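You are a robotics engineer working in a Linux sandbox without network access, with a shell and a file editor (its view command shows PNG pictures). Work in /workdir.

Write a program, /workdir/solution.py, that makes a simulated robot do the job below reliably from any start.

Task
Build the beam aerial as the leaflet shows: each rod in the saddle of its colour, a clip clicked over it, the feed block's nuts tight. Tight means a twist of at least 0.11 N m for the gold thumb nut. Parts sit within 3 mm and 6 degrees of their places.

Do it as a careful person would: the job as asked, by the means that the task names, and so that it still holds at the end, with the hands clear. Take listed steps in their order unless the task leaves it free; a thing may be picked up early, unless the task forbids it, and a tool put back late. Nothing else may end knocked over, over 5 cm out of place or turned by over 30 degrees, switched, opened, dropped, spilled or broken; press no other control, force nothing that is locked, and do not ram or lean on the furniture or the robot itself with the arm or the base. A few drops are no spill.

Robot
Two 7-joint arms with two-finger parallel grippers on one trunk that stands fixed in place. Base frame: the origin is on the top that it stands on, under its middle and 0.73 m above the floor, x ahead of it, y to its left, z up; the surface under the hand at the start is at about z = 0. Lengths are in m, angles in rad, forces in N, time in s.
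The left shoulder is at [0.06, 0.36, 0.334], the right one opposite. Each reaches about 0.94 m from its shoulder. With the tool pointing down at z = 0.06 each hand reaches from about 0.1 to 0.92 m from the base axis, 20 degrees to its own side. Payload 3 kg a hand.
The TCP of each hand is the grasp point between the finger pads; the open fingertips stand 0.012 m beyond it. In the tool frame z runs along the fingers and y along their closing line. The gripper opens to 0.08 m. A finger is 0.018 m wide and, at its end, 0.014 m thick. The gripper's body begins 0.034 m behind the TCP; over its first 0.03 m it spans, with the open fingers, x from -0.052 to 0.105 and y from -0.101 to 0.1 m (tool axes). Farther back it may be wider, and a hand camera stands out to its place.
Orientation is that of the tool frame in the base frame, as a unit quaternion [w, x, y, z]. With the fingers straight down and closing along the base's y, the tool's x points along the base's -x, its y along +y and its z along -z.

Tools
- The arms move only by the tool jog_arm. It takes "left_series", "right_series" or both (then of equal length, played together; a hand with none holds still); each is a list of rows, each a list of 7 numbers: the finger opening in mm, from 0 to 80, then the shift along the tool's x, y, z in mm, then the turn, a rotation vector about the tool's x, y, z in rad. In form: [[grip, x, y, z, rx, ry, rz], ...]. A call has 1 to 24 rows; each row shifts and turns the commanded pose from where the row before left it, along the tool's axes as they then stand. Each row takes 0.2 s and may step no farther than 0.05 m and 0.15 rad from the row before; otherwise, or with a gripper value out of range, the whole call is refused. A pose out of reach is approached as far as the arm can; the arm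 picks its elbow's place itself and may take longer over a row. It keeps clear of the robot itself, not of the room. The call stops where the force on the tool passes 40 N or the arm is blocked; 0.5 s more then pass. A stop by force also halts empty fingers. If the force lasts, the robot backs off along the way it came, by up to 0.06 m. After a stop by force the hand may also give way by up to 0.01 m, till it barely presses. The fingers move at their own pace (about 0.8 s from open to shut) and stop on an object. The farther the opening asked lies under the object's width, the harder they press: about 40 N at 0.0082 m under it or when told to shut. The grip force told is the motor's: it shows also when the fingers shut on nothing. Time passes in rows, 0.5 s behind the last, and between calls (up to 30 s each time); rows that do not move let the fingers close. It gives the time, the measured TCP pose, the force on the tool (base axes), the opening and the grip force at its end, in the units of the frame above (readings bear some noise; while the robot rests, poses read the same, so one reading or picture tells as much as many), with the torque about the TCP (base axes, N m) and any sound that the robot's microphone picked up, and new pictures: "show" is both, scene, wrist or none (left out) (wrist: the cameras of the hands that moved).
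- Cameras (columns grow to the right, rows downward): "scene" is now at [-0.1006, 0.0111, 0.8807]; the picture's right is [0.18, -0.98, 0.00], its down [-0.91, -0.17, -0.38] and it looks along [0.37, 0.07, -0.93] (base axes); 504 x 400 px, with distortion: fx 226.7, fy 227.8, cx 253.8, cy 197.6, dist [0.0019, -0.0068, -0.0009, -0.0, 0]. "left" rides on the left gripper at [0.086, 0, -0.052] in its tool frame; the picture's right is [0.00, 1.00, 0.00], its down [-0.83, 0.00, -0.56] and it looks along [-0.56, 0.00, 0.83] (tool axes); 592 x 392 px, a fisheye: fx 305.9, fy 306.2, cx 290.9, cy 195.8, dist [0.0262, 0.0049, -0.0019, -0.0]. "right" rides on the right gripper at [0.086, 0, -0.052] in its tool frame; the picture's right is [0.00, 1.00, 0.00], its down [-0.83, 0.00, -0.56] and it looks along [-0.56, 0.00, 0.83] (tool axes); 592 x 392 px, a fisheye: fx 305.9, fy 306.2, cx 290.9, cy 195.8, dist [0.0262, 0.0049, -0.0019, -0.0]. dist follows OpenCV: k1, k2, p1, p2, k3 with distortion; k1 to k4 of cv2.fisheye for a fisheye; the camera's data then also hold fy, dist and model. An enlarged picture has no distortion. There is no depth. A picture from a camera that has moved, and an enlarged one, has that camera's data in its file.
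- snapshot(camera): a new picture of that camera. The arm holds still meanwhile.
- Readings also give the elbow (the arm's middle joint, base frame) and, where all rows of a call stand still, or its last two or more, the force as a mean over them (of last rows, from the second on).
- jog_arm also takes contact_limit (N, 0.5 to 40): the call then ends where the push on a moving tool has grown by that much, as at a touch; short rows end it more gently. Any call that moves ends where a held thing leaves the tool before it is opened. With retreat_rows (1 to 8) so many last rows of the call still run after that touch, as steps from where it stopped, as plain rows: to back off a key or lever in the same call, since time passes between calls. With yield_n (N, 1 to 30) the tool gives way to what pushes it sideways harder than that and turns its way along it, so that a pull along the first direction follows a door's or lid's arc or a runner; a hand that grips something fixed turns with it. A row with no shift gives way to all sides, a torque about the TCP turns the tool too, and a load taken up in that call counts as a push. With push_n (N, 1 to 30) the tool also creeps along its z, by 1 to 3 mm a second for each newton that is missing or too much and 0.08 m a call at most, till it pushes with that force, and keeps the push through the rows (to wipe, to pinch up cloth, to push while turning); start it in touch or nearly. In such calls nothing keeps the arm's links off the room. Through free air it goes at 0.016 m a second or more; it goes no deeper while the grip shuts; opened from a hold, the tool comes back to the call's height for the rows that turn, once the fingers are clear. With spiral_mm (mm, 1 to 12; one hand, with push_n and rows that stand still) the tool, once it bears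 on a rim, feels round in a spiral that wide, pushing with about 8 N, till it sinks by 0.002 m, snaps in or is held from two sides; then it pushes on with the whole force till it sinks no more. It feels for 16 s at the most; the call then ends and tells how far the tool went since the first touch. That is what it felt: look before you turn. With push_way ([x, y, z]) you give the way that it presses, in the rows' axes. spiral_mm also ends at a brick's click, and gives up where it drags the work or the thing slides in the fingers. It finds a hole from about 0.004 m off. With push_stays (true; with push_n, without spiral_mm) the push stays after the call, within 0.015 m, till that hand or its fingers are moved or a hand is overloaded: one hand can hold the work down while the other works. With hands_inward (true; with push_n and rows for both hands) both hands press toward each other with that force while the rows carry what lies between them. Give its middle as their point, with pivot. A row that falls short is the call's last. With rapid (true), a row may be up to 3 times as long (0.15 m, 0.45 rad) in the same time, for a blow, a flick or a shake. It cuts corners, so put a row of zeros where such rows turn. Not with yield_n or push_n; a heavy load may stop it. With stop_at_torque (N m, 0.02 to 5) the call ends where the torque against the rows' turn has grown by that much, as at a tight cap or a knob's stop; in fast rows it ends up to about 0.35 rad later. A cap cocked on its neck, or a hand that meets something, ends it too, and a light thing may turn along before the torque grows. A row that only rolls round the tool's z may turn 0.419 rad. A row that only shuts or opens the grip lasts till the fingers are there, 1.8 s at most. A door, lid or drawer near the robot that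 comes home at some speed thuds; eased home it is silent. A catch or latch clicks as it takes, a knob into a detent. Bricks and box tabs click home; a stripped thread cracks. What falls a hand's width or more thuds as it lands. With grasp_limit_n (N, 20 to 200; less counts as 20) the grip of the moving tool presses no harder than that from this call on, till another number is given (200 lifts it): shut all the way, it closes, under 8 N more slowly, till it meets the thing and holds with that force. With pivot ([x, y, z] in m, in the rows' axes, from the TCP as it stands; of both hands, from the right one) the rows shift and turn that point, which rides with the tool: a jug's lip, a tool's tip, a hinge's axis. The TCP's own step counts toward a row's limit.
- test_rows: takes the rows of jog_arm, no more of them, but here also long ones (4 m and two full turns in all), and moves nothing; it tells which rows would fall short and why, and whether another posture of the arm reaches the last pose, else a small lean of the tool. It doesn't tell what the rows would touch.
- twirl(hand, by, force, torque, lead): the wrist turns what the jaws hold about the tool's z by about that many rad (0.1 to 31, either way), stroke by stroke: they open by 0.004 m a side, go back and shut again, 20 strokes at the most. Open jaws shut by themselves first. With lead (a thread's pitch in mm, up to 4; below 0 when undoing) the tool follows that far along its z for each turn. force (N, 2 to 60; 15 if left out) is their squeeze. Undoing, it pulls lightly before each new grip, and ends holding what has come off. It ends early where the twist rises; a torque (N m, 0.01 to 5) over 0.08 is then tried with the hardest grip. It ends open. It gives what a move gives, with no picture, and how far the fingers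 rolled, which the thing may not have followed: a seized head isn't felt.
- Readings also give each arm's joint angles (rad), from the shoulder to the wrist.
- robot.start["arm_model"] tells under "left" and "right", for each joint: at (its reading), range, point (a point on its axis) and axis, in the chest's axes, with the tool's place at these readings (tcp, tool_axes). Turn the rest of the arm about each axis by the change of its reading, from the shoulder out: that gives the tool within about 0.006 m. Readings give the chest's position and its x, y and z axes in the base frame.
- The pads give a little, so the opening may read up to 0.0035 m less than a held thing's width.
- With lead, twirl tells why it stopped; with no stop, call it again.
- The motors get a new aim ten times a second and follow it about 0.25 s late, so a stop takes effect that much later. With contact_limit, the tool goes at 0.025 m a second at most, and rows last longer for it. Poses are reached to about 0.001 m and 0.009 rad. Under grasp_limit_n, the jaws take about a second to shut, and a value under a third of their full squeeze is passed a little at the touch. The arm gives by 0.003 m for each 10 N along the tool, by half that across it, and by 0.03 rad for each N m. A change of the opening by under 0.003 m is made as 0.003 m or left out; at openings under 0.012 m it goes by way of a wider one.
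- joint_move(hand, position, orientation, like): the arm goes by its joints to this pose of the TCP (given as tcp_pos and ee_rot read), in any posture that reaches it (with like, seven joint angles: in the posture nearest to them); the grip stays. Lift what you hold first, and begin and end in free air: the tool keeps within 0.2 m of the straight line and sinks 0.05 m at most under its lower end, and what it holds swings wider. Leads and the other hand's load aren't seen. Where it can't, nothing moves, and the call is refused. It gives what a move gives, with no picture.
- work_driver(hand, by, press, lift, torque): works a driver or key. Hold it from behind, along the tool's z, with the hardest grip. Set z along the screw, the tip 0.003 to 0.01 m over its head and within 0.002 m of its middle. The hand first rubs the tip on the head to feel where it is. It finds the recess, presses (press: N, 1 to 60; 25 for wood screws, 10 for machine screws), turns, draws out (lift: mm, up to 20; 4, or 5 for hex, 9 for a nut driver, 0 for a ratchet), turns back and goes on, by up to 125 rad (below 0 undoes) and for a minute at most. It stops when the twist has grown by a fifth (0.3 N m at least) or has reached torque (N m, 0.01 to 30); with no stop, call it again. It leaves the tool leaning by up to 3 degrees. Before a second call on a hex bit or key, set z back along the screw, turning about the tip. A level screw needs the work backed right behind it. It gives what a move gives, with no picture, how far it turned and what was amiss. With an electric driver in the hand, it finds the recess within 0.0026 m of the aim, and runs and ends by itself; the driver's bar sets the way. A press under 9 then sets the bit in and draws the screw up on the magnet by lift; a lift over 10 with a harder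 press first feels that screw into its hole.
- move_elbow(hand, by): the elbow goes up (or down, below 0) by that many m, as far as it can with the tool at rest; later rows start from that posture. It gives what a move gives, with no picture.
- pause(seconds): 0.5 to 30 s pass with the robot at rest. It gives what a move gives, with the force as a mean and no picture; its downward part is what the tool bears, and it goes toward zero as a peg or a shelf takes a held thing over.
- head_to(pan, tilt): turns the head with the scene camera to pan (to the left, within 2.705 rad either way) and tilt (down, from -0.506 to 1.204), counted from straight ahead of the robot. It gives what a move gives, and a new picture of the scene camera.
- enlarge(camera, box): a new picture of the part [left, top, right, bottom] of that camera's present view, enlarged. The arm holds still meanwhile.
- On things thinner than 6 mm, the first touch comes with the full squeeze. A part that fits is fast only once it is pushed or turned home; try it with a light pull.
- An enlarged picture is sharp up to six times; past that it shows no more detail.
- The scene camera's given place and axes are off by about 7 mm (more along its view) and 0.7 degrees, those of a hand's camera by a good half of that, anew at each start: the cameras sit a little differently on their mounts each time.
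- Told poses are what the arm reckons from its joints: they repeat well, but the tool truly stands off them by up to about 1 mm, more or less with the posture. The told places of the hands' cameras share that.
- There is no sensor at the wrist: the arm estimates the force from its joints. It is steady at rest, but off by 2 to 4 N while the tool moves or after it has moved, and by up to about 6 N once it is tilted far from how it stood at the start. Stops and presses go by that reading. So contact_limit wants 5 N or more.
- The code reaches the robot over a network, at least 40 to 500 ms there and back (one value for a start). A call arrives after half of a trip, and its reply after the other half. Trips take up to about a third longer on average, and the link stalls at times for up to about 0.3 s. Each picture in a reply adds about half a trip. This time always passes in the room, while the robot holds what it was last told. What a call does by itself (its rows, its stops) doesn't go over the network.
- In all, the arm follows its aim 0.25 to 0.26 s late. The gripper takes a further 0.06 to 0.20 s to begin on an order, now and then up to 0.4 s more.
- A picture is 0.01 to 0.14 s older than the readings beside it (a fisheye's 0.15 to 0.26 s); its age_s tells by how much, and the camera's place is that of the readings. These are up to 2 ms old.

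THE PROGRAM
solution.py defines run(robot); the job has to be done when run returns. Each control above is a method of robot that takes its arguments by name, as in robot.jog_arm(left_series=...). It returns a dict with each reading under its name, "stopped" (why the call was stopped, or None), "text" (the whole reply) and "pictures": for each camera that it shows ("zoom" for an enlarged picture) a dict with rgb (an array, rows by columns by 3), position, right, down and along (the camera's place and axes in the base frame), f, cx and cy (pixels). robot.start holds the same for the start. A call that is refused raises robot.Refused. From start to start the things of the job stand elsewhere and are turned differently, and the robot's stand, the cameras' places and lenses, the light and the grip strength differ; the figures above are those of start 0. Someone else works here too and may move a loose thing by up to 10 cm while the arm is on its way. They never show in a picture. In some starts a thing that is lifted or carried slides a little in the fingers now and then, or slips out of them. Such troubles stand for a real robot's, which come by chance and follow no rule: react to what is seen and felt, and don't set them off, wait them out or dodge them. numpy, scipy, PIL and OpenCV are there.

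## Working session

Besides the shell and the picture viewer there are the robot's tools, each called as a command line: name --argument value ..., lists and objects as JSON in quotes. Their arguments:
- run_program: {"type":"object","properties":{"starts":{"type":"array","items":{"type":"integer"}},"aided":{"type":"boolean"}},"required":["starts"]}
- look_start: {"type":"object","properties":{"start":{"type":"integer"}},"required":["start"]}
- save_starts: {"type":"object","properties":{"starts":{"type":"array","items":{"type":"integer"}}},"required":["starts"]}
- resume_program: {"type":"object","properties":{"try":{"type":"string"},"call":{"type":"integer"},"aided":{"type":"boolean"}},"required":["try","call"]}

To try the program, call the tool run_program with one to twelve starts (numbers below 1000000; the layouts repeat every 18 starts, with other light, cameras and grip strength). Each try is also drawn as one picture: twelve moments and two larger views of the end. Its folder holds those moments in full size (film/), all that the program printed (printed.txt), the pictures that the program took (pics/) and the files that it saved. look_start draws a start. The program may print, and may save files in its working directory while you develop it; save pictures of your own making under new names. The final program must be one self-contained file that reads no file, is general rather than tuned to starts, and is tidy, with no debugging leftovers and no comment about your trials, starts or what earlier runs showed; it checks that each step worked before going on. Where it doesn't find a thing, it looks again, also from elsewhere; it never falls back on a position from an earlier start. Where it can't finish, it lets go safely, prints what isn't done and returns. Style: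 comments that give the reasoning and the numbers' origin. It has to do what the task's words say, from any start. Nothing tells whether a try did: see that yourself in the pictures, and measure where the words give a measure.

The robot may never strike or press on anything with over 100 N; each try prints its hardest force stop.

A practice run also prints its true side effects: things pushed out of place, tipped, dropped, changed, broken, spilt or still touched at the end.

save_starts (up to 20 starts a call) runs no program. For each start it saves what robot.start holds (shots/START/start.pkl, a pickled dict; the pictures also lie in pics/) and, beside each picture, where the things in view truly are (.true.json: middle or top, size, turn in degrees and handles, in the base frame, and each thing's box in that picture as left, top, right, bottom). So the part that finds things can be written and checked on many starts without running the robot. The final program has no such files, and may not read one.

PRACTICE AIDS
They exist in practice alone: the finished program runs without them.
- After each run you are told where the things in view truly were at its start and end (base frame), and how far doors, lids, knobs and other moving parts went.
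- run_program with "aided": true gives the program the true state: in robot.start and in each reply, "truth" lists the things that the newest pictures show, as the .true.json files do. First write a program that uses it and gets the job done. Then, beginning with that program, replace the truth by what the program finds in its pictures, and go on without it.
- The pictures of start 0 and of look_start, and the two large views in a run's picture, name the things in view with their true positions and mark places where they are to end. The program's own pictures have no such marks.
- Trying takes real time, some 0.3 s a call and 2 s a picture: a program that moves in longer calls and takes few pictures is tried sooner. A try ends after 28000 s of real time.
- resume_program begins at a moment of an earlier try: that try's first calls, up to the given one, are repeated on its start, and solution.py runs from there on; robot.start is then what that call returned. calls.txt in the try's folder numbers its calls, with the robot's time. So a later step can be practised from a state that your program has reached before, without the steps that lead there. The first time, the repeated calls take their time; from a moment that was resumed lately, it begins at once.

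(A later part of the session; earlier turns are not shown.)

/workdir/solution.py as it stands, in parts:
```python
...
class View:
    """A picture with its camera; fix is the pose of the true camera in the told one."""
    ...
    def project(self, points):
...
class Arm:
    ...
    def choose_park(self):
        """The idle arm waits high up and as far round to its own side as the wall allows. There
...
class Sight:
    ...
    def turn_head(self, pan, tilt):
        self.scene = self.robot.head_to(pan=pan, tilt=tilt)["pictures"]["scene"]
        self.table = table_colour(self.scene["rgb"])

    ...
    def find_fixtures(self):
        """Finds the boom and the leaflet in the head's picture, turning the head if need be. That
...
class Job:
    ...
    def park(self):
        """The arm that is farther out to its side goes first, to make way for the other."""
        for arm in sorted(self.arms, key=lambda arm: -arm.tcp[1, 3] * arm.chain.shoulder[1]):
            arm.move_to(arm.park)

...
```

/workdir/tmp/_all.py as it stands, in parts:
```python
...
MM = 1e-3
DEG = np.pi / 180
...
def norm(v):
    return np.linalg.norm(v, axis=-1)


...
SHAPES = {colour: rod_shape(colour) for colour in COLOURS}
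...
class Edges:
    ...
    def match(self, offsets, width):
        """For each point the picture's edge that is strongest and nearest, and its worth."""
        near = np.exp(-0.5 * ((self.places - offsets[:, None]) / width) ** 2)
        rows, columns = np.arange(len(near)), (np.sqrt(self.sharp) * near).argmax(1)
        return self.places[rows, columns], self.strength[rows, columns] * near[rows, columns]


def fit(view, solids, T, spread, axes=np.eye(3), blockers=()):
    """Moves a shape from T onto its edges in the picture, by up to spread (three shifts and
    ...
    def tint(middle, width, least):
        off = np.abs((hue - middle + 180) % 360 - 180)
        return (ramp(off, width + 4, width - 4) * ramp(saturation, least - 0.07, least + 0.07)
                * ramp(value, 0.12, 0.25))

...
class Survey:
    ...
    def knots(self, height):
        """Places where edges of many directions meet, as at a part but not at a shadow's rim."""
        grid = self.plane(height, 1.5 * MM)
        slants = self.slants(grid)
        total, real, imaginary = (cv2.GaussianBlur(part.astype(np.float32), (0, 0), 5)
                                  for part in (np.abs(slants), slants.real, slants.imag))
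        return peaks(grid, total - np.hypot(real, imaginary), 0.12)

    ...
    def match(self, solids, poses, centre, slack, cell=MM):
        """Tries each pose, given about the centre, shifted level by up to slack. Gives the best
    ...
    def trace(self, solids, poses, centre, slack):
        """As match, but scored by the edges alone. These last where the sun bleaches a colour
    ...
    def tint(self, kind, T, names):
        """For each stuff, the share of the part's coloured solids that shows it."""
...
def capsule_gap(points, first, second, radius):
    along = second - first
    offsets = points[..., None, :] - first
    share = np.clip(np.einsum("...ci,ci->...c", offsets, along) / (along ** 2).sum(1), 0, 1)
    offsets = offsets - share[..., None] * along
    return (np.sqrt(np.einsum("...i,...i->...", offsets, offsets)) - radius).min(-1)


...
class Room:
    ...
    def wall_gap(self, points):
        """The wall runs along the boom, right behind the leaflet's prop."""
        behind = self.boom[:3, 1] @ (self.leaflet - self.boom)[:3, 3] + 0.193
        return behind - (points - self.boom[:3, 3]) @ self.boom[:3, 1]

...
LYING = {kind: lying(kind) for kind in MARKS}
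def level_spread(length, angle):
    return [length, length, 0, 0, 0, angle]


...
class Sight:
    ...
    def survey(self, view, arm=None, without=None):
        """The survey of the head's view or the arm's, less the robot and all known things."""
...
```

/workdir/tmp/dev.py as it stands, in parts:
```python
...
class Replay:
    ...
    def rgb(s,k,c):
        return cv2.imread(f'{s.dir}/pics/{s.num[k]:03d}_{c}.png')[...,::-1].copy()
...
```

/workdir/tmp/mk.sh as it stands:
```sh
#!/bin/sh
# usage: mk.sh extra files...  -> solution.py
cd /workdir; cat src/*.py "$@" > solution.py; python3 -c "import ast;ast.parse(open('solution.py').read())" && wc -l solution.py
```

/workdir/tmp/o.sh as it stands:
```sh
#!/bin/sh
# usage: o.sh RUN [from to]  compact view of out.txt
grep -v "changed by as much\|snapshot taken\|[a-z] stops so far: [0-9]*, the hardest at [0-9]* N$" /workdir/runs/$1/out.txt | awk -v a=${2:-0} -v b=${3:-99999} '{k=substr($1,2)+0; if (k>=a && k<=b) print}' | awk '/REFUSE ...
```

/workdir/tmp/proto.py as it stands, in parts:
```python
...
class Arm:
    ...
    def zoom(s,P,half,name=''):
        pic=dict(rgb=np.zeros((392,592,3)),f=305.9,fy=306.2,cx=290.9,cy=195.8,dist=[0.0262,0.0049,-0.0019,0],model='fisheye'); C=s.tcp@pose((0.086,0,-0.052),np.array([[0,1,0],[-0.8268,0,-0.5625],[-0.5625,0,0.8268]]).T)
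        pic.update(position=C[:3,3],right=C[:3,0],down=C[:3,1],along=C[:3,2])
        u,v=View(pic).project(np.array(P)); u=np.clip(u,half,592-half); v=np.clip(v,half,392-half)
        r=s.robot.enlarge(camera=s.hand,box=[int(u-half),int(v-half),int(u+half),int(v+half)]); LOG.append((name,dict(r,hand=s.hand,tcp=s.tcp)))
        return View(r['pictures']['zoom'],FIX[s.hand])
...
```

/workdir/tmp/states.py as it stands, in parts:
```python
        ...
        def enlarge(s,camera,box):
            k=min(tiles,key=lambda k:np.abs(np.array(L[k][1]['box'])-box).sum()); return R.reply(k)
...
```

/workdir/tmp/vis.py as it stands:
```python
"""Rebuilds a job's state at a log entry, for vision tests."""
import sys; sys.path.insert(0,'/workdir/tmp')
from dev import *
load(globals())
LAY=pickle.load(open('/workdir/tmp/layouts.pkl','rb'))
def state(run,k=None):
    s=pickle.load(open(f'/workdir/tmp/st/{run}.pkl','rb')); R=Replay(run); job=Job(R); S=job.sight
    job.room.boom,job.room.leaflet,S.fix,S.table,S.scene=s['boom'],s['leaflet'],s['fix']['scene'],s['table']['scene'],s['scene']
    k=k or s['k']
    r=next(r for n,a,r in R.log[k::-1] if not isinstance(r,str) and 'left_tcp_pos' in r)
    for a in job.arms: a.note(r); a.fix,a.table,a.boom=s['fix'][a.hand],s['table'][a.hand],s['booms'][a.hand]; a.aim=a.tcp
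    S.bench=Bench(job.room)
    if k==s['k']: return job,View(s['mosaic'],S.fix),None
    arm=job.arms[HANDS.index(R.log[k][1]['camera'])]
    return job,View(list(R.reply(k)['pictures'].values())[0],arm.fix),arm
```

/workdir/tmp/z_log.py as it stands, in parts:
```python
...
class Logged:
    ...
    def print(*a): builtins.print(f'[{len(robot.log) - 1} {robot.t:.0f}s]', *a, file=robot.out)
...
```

```bash
cd /workdir; export OMP_NUM_THREADS=1 OPENBLAS_NUM_THREADS=1; cat > tmp/t20.py <<'E'
from vis import *
import time
def true_parts(run): return LAY[int(run.split('start')[1])%18]['parts']
def near(parts,kind,T):
    d=[(norm((P-T)[:2,3]),k) for k,P in parts]; return min(d)
for run in sys.argv[1:]:
    job,view,_=state(run); S=job.sight; sv=S.survey(view); parts=true_parts(run)
    t=time.time(); kn=[k for k in sv.knots(0.008) if job.room.wall_gap(k)>0 and capsule_gap(k,*job.room.trunk)>-0.01]; print(run,'knots',len(kn),round(time.time()-t,1))
    for kind,P in parts:
        d=norm((np.array(kn)-P[:3,3])[:,:2]); 
        t=time.time()
        ms=[sv.match(SHAPES[kind],poses,P[:3,3]*[1,1,0],0.008) for poses in LYING[kind][:1]]; t1=time.time()
        ts=[sv.trace(SHAPES[kind],poses,P[:3,3]*[1,1,0],0.008) for poses in LYING[kind][:1]]; t2=time.time()
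        sc,T=ts[0]; T2,sh=fit(view,SHAPES[kind],T,level_spread(3.5*MM,8*DEG),blockers=sv.blockers)
        ti=sv.tint(kind,T2,[SHAPES[kind][0].stuff,'table'])
        print(f"{kind:7s} {P[:2,3].round(3)} knot#{d.argmin()} {d.min()*1e3:.0f}mm colour {ms[0][0]:.2f} edge {sc:.2f} off {norm((T2-P)[:2,3])*1e3:.1f} share {sh:.2f} tint {[round(float(v),2) for v in ti.values()]} t {t1-t:.2f} {t2-t1:.2f}")
E
cd tmp; python3 t20.py 017_start0 017_start2 2>&1 | tail -40
```

```text
017_start0 knots 108 0.7
red     [0.312 0.351] knot#49 11mm colour 0.73 edge 0.77 off 0.7 share 0.91 tint [0.64, 0.12] t 0.17 0.13
orange  [ 0.364 -0.305] knot#34 15mm colour 0.33 edge 0.45 off 2.3 share 0.62 tint [0.1, 0.44] t 0.13 0.12
yellow  [ 0.112 -0.225] knot#80 20mm colour 0.40 edge 0.51 off 0.9 share 0.63 tint [0.15, 0.45] t 0.15 0.12
green   [0.412 0.516] knot#44 6mm colour 0.59 edge 0.67 off 1.5 share 0.91 tint [0.67, 0.11] t 0.12 0.11
blue    [ 0.201 -0.074] knot#60 10mm colour 0.75 edge 0.74 off 1.7 share 0.92 tint [0.42, 0.03] t 0.15 0.11
purple  [0.336 0.187] knot#55 12mm colour 0.70 edge 0.66 off 0.7 share 0.90 tint [0.4, 0.0] t 0.12 0.12
block   [0.436 0.117] knot#21 18mm colour 0.51 edge 0.68 off 1.0 share 0.82 tint [0.57, 0.5] t 0.15 0.14
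clip    [0.452 0.314] knot#8 12mm colour 0.78 edge 0.48 off 4.0 share 0.63 tint [0.45, 0.58] t 0.02 0.03
clip    [ 0.355 -0.019] knot#2 4mm colour 0.83 edge 0.56 off 1.7 share 0.84 tint [0.74, 0.35] t 0.02 0.04
clip    [0.227 0.127] knot#6 5mm colour 0.83 edge 0.58 off 1.7 share 0.87 tint [0.73, 0.36] t 0.02 0.04
clip    [ 0.504 -0.056] knot#15 8mm colour 0.80 edge 0.72 off 1.3 share 0.92 tint [0.75, 0.32] t 0.02 0.04
clip    [ 0.267 -0.224] knot#29 11mm colour 0.55 edge 0.63 off 1.4 share 0.71 tint [0.82, 0.26] t 0.02 0.04
clip    [ 0.266 -0.014] knot#4 5mm colour 0.81 edge 0.55 off 1.1 share 0.82 tint [0.73, 0.35] t 0.02 0.04
nut     [ 0.347 -0.065] knot#3 3mm colour 0.76 edge 0.89 off 1.1 share 0.95 tint [0.86, 0.09] t 0.00 0.00
nut     [0.246 0.064] knot#5 3mm colour 0.59 edge 0.87 off 1.0 share 0.88 tint [0.67, 0.11] t 0.00 0.00
017_start2 knots 98 0.5
red     [0.288 0.298] knot#54 11mm colour 0.77 edge 0.81 off 0.6 share 0.93 tint [0.69, 0.06] t 0.17 0.12
orange  [ 0.448 -0.408] knot#36 9mm colour 0.54 edge 0.73 off 3.5 share 0.91 tint [0.48, 0.38] t 0.13 0.12
yellow  [ 0.347 -0.406] knot#38 7mm colour 0.77 edge 0.76 off 3.4 share 0.94 tint [0.62, 0.19] t 0.14 0.11
green   [0.215 0.023] knot#47 10mm colour 0.73 edge 0.70 off 0.9 share 0.92 tint [0.66, 0.06] t 0.12 0.12
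blue    [ 0.321 -0.189] knot#19 10mm colour 0.67 edge 0.71 off 1.6 share 0.94 tint [0.41, 0.02] t 0.12 0.11
purple  [0.293 0.18 ] knot#46 10mm colour 0.77 edge 0.70 off 1.2 share 0.90 tint [0.51, 0.0] t 0.12 0.11
block   [0.464 0.053] knot#4 17mm colour 0.71 edge 0.79 off 1.3 share 0.85 tint [0.61, 0.34] t 0.13 0.14
clip    [ 0.421 -0.118] knot#25 14mm colour 0.32 edge 0.43 off 3.6 share 0.71 tint [0.65, 0.37] t 0.02 0.04
clip    [ 0.135 -0.259] knot#5 6mm colour 0.84 edge 0.67 off 2.2 share 0.95 tint [0.84, 0.19] t 0.02 0.04
clip    [ 0.199 -0.203] knot#2 5mm colour 0.80 edge 0.60 off 1.9 share 0.91 tint [0.8, 0.24] t 0.02 0.04
clip    [ 0.208 -0.385] knot#9 9mm colour 0.87 edge 0.67 off 2.7 share 0.91 tint [0.8, 0.27] t 0.02 0.04
clip    [ 0.531 -0.308] knot#1 3mm colour 0.83 edge 0.49 off 2.7 share 0.80 tint [0.73, 0.32] t 0.02 0.04
clip    [ 0.274 -0.29 ] knot#3 5mm colour 0.81 edge 0.72 off 2.6 share 0.91 tint [0.75, 0.29] t 0.02 0.04
nut     [ 0.172 -0.16 ] knot#12 2mm colour 0.25 edge 0.82 off 1.9 share 0.87 tint [0.14, 0.27] t 0.00 0.00
nut     [ 0.344 -0.557] knot#40 69mm colour 0.00 edge -0.00 off 11.3 share 0.00 tint [0.0, 0.0] t 0.00 0.00
```

```bash
cd /workdir; export OMP_NUM_THREADS=1 OPENBLAS_NUM_THREADS=1; cat > tmp/t21.py <<'E'
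from vis import *
ims=[]
for run in ['017_start0','017_start2']:
    job,view,_=state(run); ims.append(cv2.resize(view.rgb[...,::-1],None,fx=0.7,fy=0.7,interpolation=cv2.INTER_AREA))
w=max(i.shape[1] for i in ims)
cv2.imwrite('/workdir/tmp/v.png',np.vstack([cv2.copyMakeBorder(i,0,0,0,w-i.shape[1],0) for i in ims]))
E
cd tmp; python3 t21.py
```

```text
(no output)
```

View /workdir/tmp/v.png

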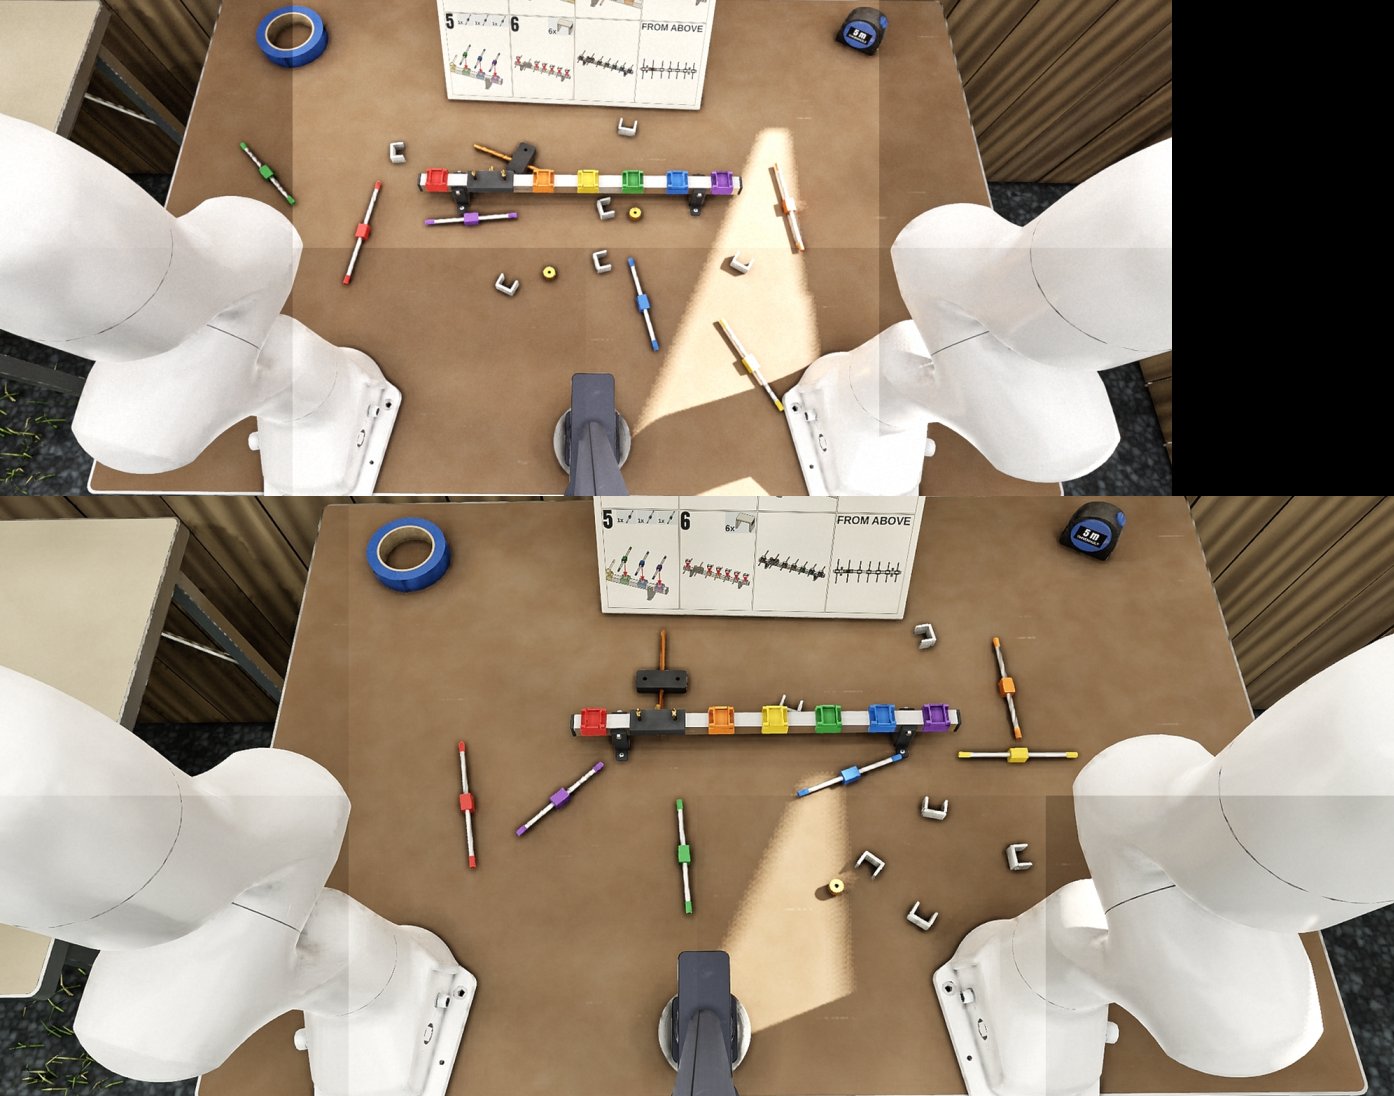

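```bash
cd /workdir; export OMP_NUM_THREADS=1 OPENBLAS_NUM_THREADS=1; for r in 017_start0 017_start1 017_start2 017_start7; do echo $r; tmp/o.sh $r | grep examine | awk '{ if ($6<0.45) print }' | head -12; done; cat tmp/pics.py; python3 tmp/pics.py tmp/v.png 017_start1:468 017_start1:645 017_start0:43
```

```text
017_start0
[544 1593s] examine clip left 0.3 (([ 0.209, -1.657, 0. ]), ([0., 1., 0.]))
[557 1623s] examine clip left 0.36 (([-0.633, 1.494, -0. ]), ([0., 0., 1.]))
[625 1731s] examine clip left 0.11 (([14.779, -7.923, -5.65 ]), ([0., 1., 0.]))
[642 1764s] examine clip left 0.03 (([-6.010, -7.773, 2.35 ]), ([0., 0., 1.]))
[646 1771s] examine clip left 0.39 (([-0.222 , -0.403, 0. ]), ([0., 1., 0.]))
[659 1802s] examine clip left 0.4 (([ 1.955, -1.740, 0. ]), ([0., 1., 0.]))
[664 1811s] examine clip left 0.39 (([-0.245 , 0.117, 0. ]), ([0., 1., 0.]))
[672 1833s] examine clip right 0.41 (([0.058, 0.255, 0. ]), ([0., 1., 0.]))
[677 1842s] examine clip right 0.38 (([0.232, 0.081, 0. ]), ([0., 1., 0.]))
[860 2344s] examine clip left 0.08 (([6.200, 9.556, 0. ]), ([0., 1., 0.]))
[864 2351s] examine clip left 0.05 (([-11.088, -13.610, 0. ]), ([0., 1., 0.]))
017_start1
[224 399s] examine clip left 0.4 (([-0.179, -0.196, 0. ]), ([0., 1., 0.]))
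[468 1147s] examine clip left 0.17 (([ 2.997, -2.308, 2.31 ]), ([ 0., 0., -1.]))
[612 1414s] examine clip left 0.44 (([2.819, 0.378, 0. ]), ([0., 1., 0.]))
[645 1489s] examine clip left 0.15 (([-2.502, 1.561, 0. ]), ([0., 1., 0.]))
[678 1567s] examine clip right 0.41 (([-12.263, -2.736, -0. ]), ([0., 1., 0.]))
017_start2
[95 226s] examine clip left 0.44 (([-0.383, 0.243, 0. ]), ([0., 1., 0.]))
[100 235s] examine clip left 0.44 (([ 0.052 , -0.114, 0. ]), ([0., 1., 0.]))
[131 316s] examine clip left 0.43 (([0.029, 0.438, 0. ]), ([0., 1., 0.]))
[145 345s] examine clip left 0.39 (([0.016, 0.225, 0. ]), ([0., 1., 0.]))
[188 441s] examine clip right 0.2 (([-2.863 , 2.281, 0. ]), ([0., 1., 0.]))
[340 705s] examine clip right 0.41 (([-3.067, -3.496, 0. ]), ([0., 1., 0.]))
017_start7
[32 85s] examine green right 0.35 (([ 0.629, -0.537, 0. ]), ([0., 0., 1.]))
[39 102s] examine green right 0.35 (([-0.272, -0.632, 0. ]), ([0., 0., 1.]))
[58 182s] examine green right 0.33 (([0.858, 0.045, 0. ]), ([0., 0., 1.]))
[65 201s] examine green right 0.33 (([-0.416, -0.037, 0. ]), ([0., 0., 1.]))
[127 381s] examine clip left 0.0 False
[130 390s] examine clip left 0.0 False
[147 431s] examine red right 0.41 (([-0.867, -1.156, 0. ]), ([0., 0., 1.]))
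[161 454s] examine orange right 0.35 (([-1.078, 1.727, 0. ]), ([0., 0., 1.]))
[222 587s] examine purple right 0.44 (([1.595, 0.948, 0. ]), ([0., 0., 1.]))
[242 624s] examine clip left 0.36 (([-0.019, 0.505, 0. ]), ([0., 1., 0.]))
[256 653s] examine clip left 0.0 False
[259 657s] examine clip left 0.0 False
import sys; sys.path.insert(0,'/workdir/tmp')
from dev import *
# usage: pics.py out.png RUN:k RUN:k ...   pictures of these log entries
ims=[]; R={}
for a in sys.argv[2:]:
    run,k=a.split(':'); k=int(k)
    r=R.setdefault(run,None) or Replay(run); R[run]=r
    for c,p in r.reply(k)['pictures'].items():
        im=p['rgb'][...,::-1].copy(); s=480/im.shape[0]; im=cv2.resize(im,None,fx=s,fy=s,interpolation=cv2.INTER_AREA)
        cv2.putText(im,a[-12:],(5,20),0,0.6,(0,255,255),2); ims.append(im)
W=1450; rows=[[]]
for im in ims:
    if sum(i.shape[1] for i in rows[-1])+im.shape[1]>W: rows.append([])
    rows[-1].append(im)
cv2.imwrite(sys.argv[1],np.vstack([np.hstack(r+[np.zeros((480,W-sum(i.shape[1] for i in r),3),np.uint8)]) for r in rows]))
```

View /workdir/tmp/v.png

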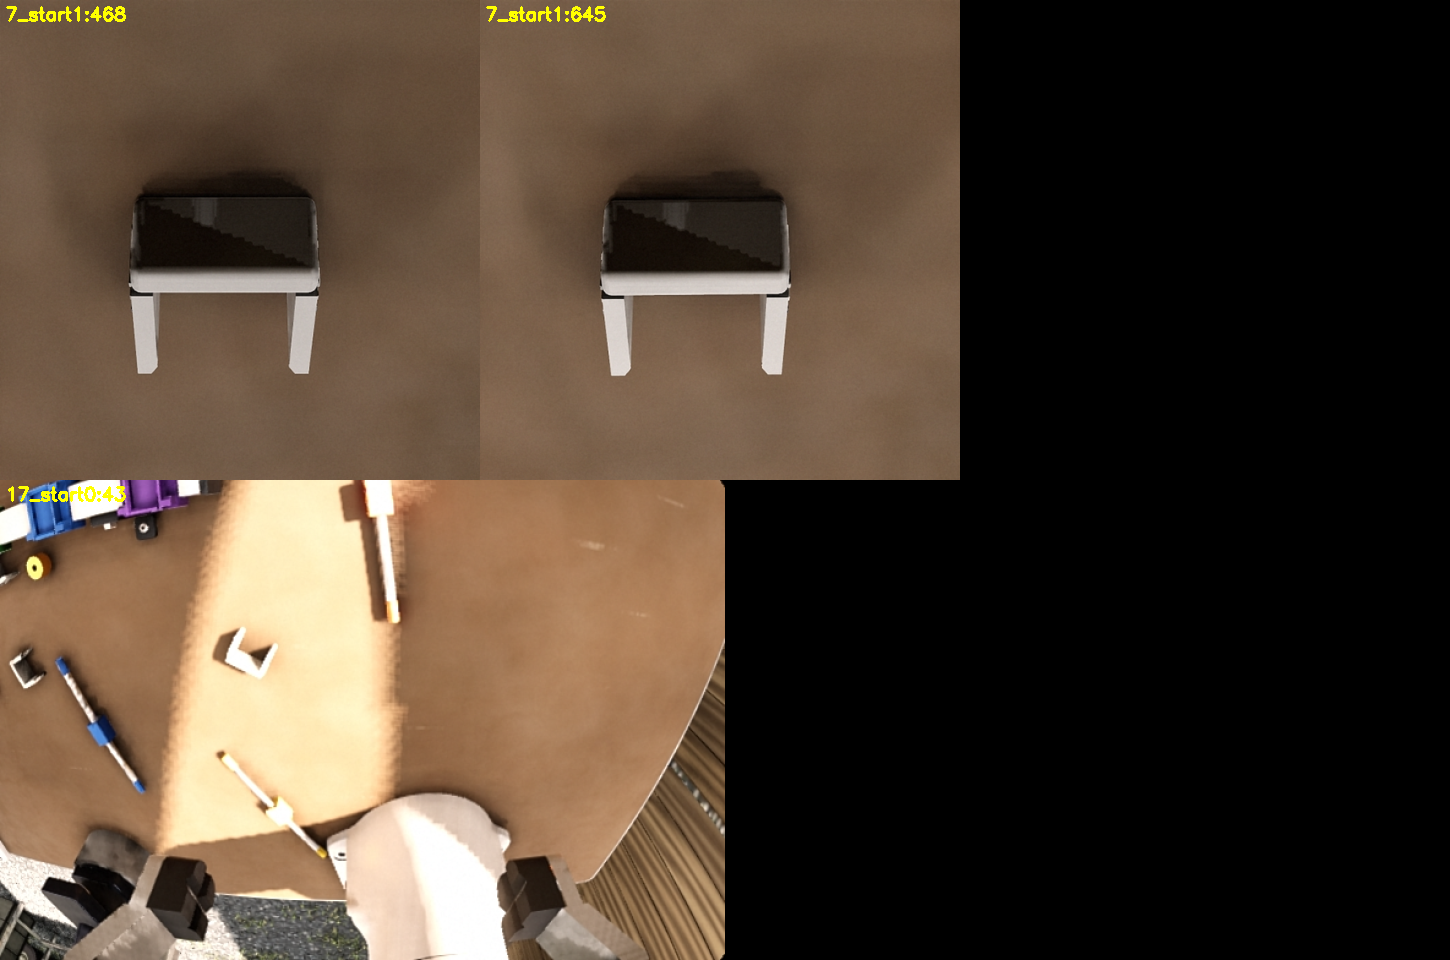

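```bash
cd /workdir; cp solution.py tmp/solution_017.py; cat > tmp/z_exp.py <<'E'


def run(robot):
    job = Job(robot)
    job.sight.find_fixtures()
    for arm in job.arms: arm.choose_park()
    job.park()
    job.sight.turn_head(0, 1.2)
    view = View(job.sight.scene)
    for at in ((0.364, -0.305), (0.112, -0.225), (0.267, -0.224)):
        c = view.project(np.array([*at, 0.007]))
        for half in (8, 14, 26):
            box = [int(v) for v in (*c - half, *c + half)]
            try:
                r = robot.enlarge(camera="scene", box=box); print(box, r["pictures"]["zoom"]["rgb"].shape, r["pictures"]["zoom"]["f"])
            except robot.Refused as e: print(box, e)
E
tmp/mk.sh tmp/z_exp.py
```

```text
2241 solution.py
```

run_program --starts '[0]'

```text
start 0: the program ran to its end; ended at 14 s after 13 calls; force stops 0; side effects: none; picture: runs/018_start0/film.png
truly, at the start (base frame, m): red aerial rod middle [0.312, 0.351, 0.007], turned 81.0 degrees; orange aerial rod middle [0.364, -0.305, 0.007], turned -81.0 degrees; yellow aerial rod middle [0.112, -0.225, 0.007], turned 120.0 degrees; green aerial rod middle [0.412, 0.516, 0.007], turned -46.0 degrees; blue aerial rod middle [0.201, -0.074, 0.007], turned 104.0 degrees; purple aerial rod middle [0.336, 0.187, 0.007], turned -174.0 degrees; black feed block middle [0.436, 0.117, 0.007], turned -23.0 degrees; white saddle clip middle [0.452, 0.314, 0.008], turned -174.0 degrees; white saddle clip middle [0.355, -0.019, 0.008], turned -165.0 degrees; white saddle clip middle [0.227, 0.127, 0.008], turned -116.0 degrees; white saddle clip middle [0.504, -0.056, 0.008], turned -102.0 degrees; white saddle clip middle [0.267, -0.224, 0.008], turned -121.0 degrees; white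 saddle clip middle [0.266, -0.014, 0.008], turned -164.0 degrees; gold thumb nut middle [0.347, -0.065, 0.007], turned 148.0 degrees; gold thumb nut middle [0.246, 0.064, 0.007], turned 4.0 degrees; aerial leaflet middle [0.648, 0.03, 0.133], turned -92.0 degrees
truly, at the end (base frame, m): red aerial rod middle [0.312, 0.351, 0.007], turned 81.0 degrees; orange aerial rod middle [0.364, -0.305, 0.007], turned -81.0 degrees; yellow aerial rod middle [0.112, -0.225, 0.007], turned 120.0 degrees; green aerial rod middle [0.412, 0.516, 0.007], turned -46.0 degrees; blue aerial rod middle [0.201, -0.074, 0.007], turned 104.0 degrees; purple aerial rod middle [0.336, 0.187, 0.007], turned -174.0 degrees; black feed block middle [0.436, 0.117, 0.007], turned -23.0 degrees; white saddle clip middle [0.452, 0.314, 0.008], turned -174.0 degrees; white saddle clip middle [0.355, -0.019, 0.008], turned -165.0 degrees; white saddle clip middle [0.227, 0.127, 0.008], turned -116.0 degrees; white saddle clip middle [0.504, -0.056, 0.008], turned -102.0 degrees; white saddle clip middle [0.267, -0.224, 0.008], turned -121.0 degrees; white saddle clip middle [0.266, -0.014, 0.008], turned -164.0 degrees; gold thumb nut middle [0.347, -0.065, 0.007], turned 148.0 degrees; gold thumb nut middle [0.246, 0.064, 0.007], turned 4.0 degrees
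[316, 162, 332, 178] (396, 504, 3) 3412.3
[310, 156, 338, 184] (396, 504, 3) 3215.2
[298, 144, 350, 196] (396, 504, 3) 1731.2
[303, 219, 319, 235] (396, 504, 3) 3412.3
[297, 213, 325, 241] (396, 504, 3) 3215.2
[285, 201, 337, 253] (396, 504, 3) 1731.2
[299, 183, 315, 199] (396, 504, 3) 3412.3
[293, 177, 321, 205] (396, 504, 3) 3215.2
[281, 165, 333, 217] (396, 504, 3) 1734.1
```

```bash
cd /workdir; python3 - <<'E'
import cv2,glob,numpy as np
fs=sorted(glob.glob('runs/018_start0/pics/*zoom.png')); ims=[cv2.resize(cv2.imread(f),None,fx=0.7,fy=0.7,interpolation=cv2.INTER_AREA) for f in fs]
cv2.imwrite('tmp/v.png',np.vstack([np.hstack(ims[i:i+3]) for i in (0,3,6)]))
E
```

```text
(no output)
```

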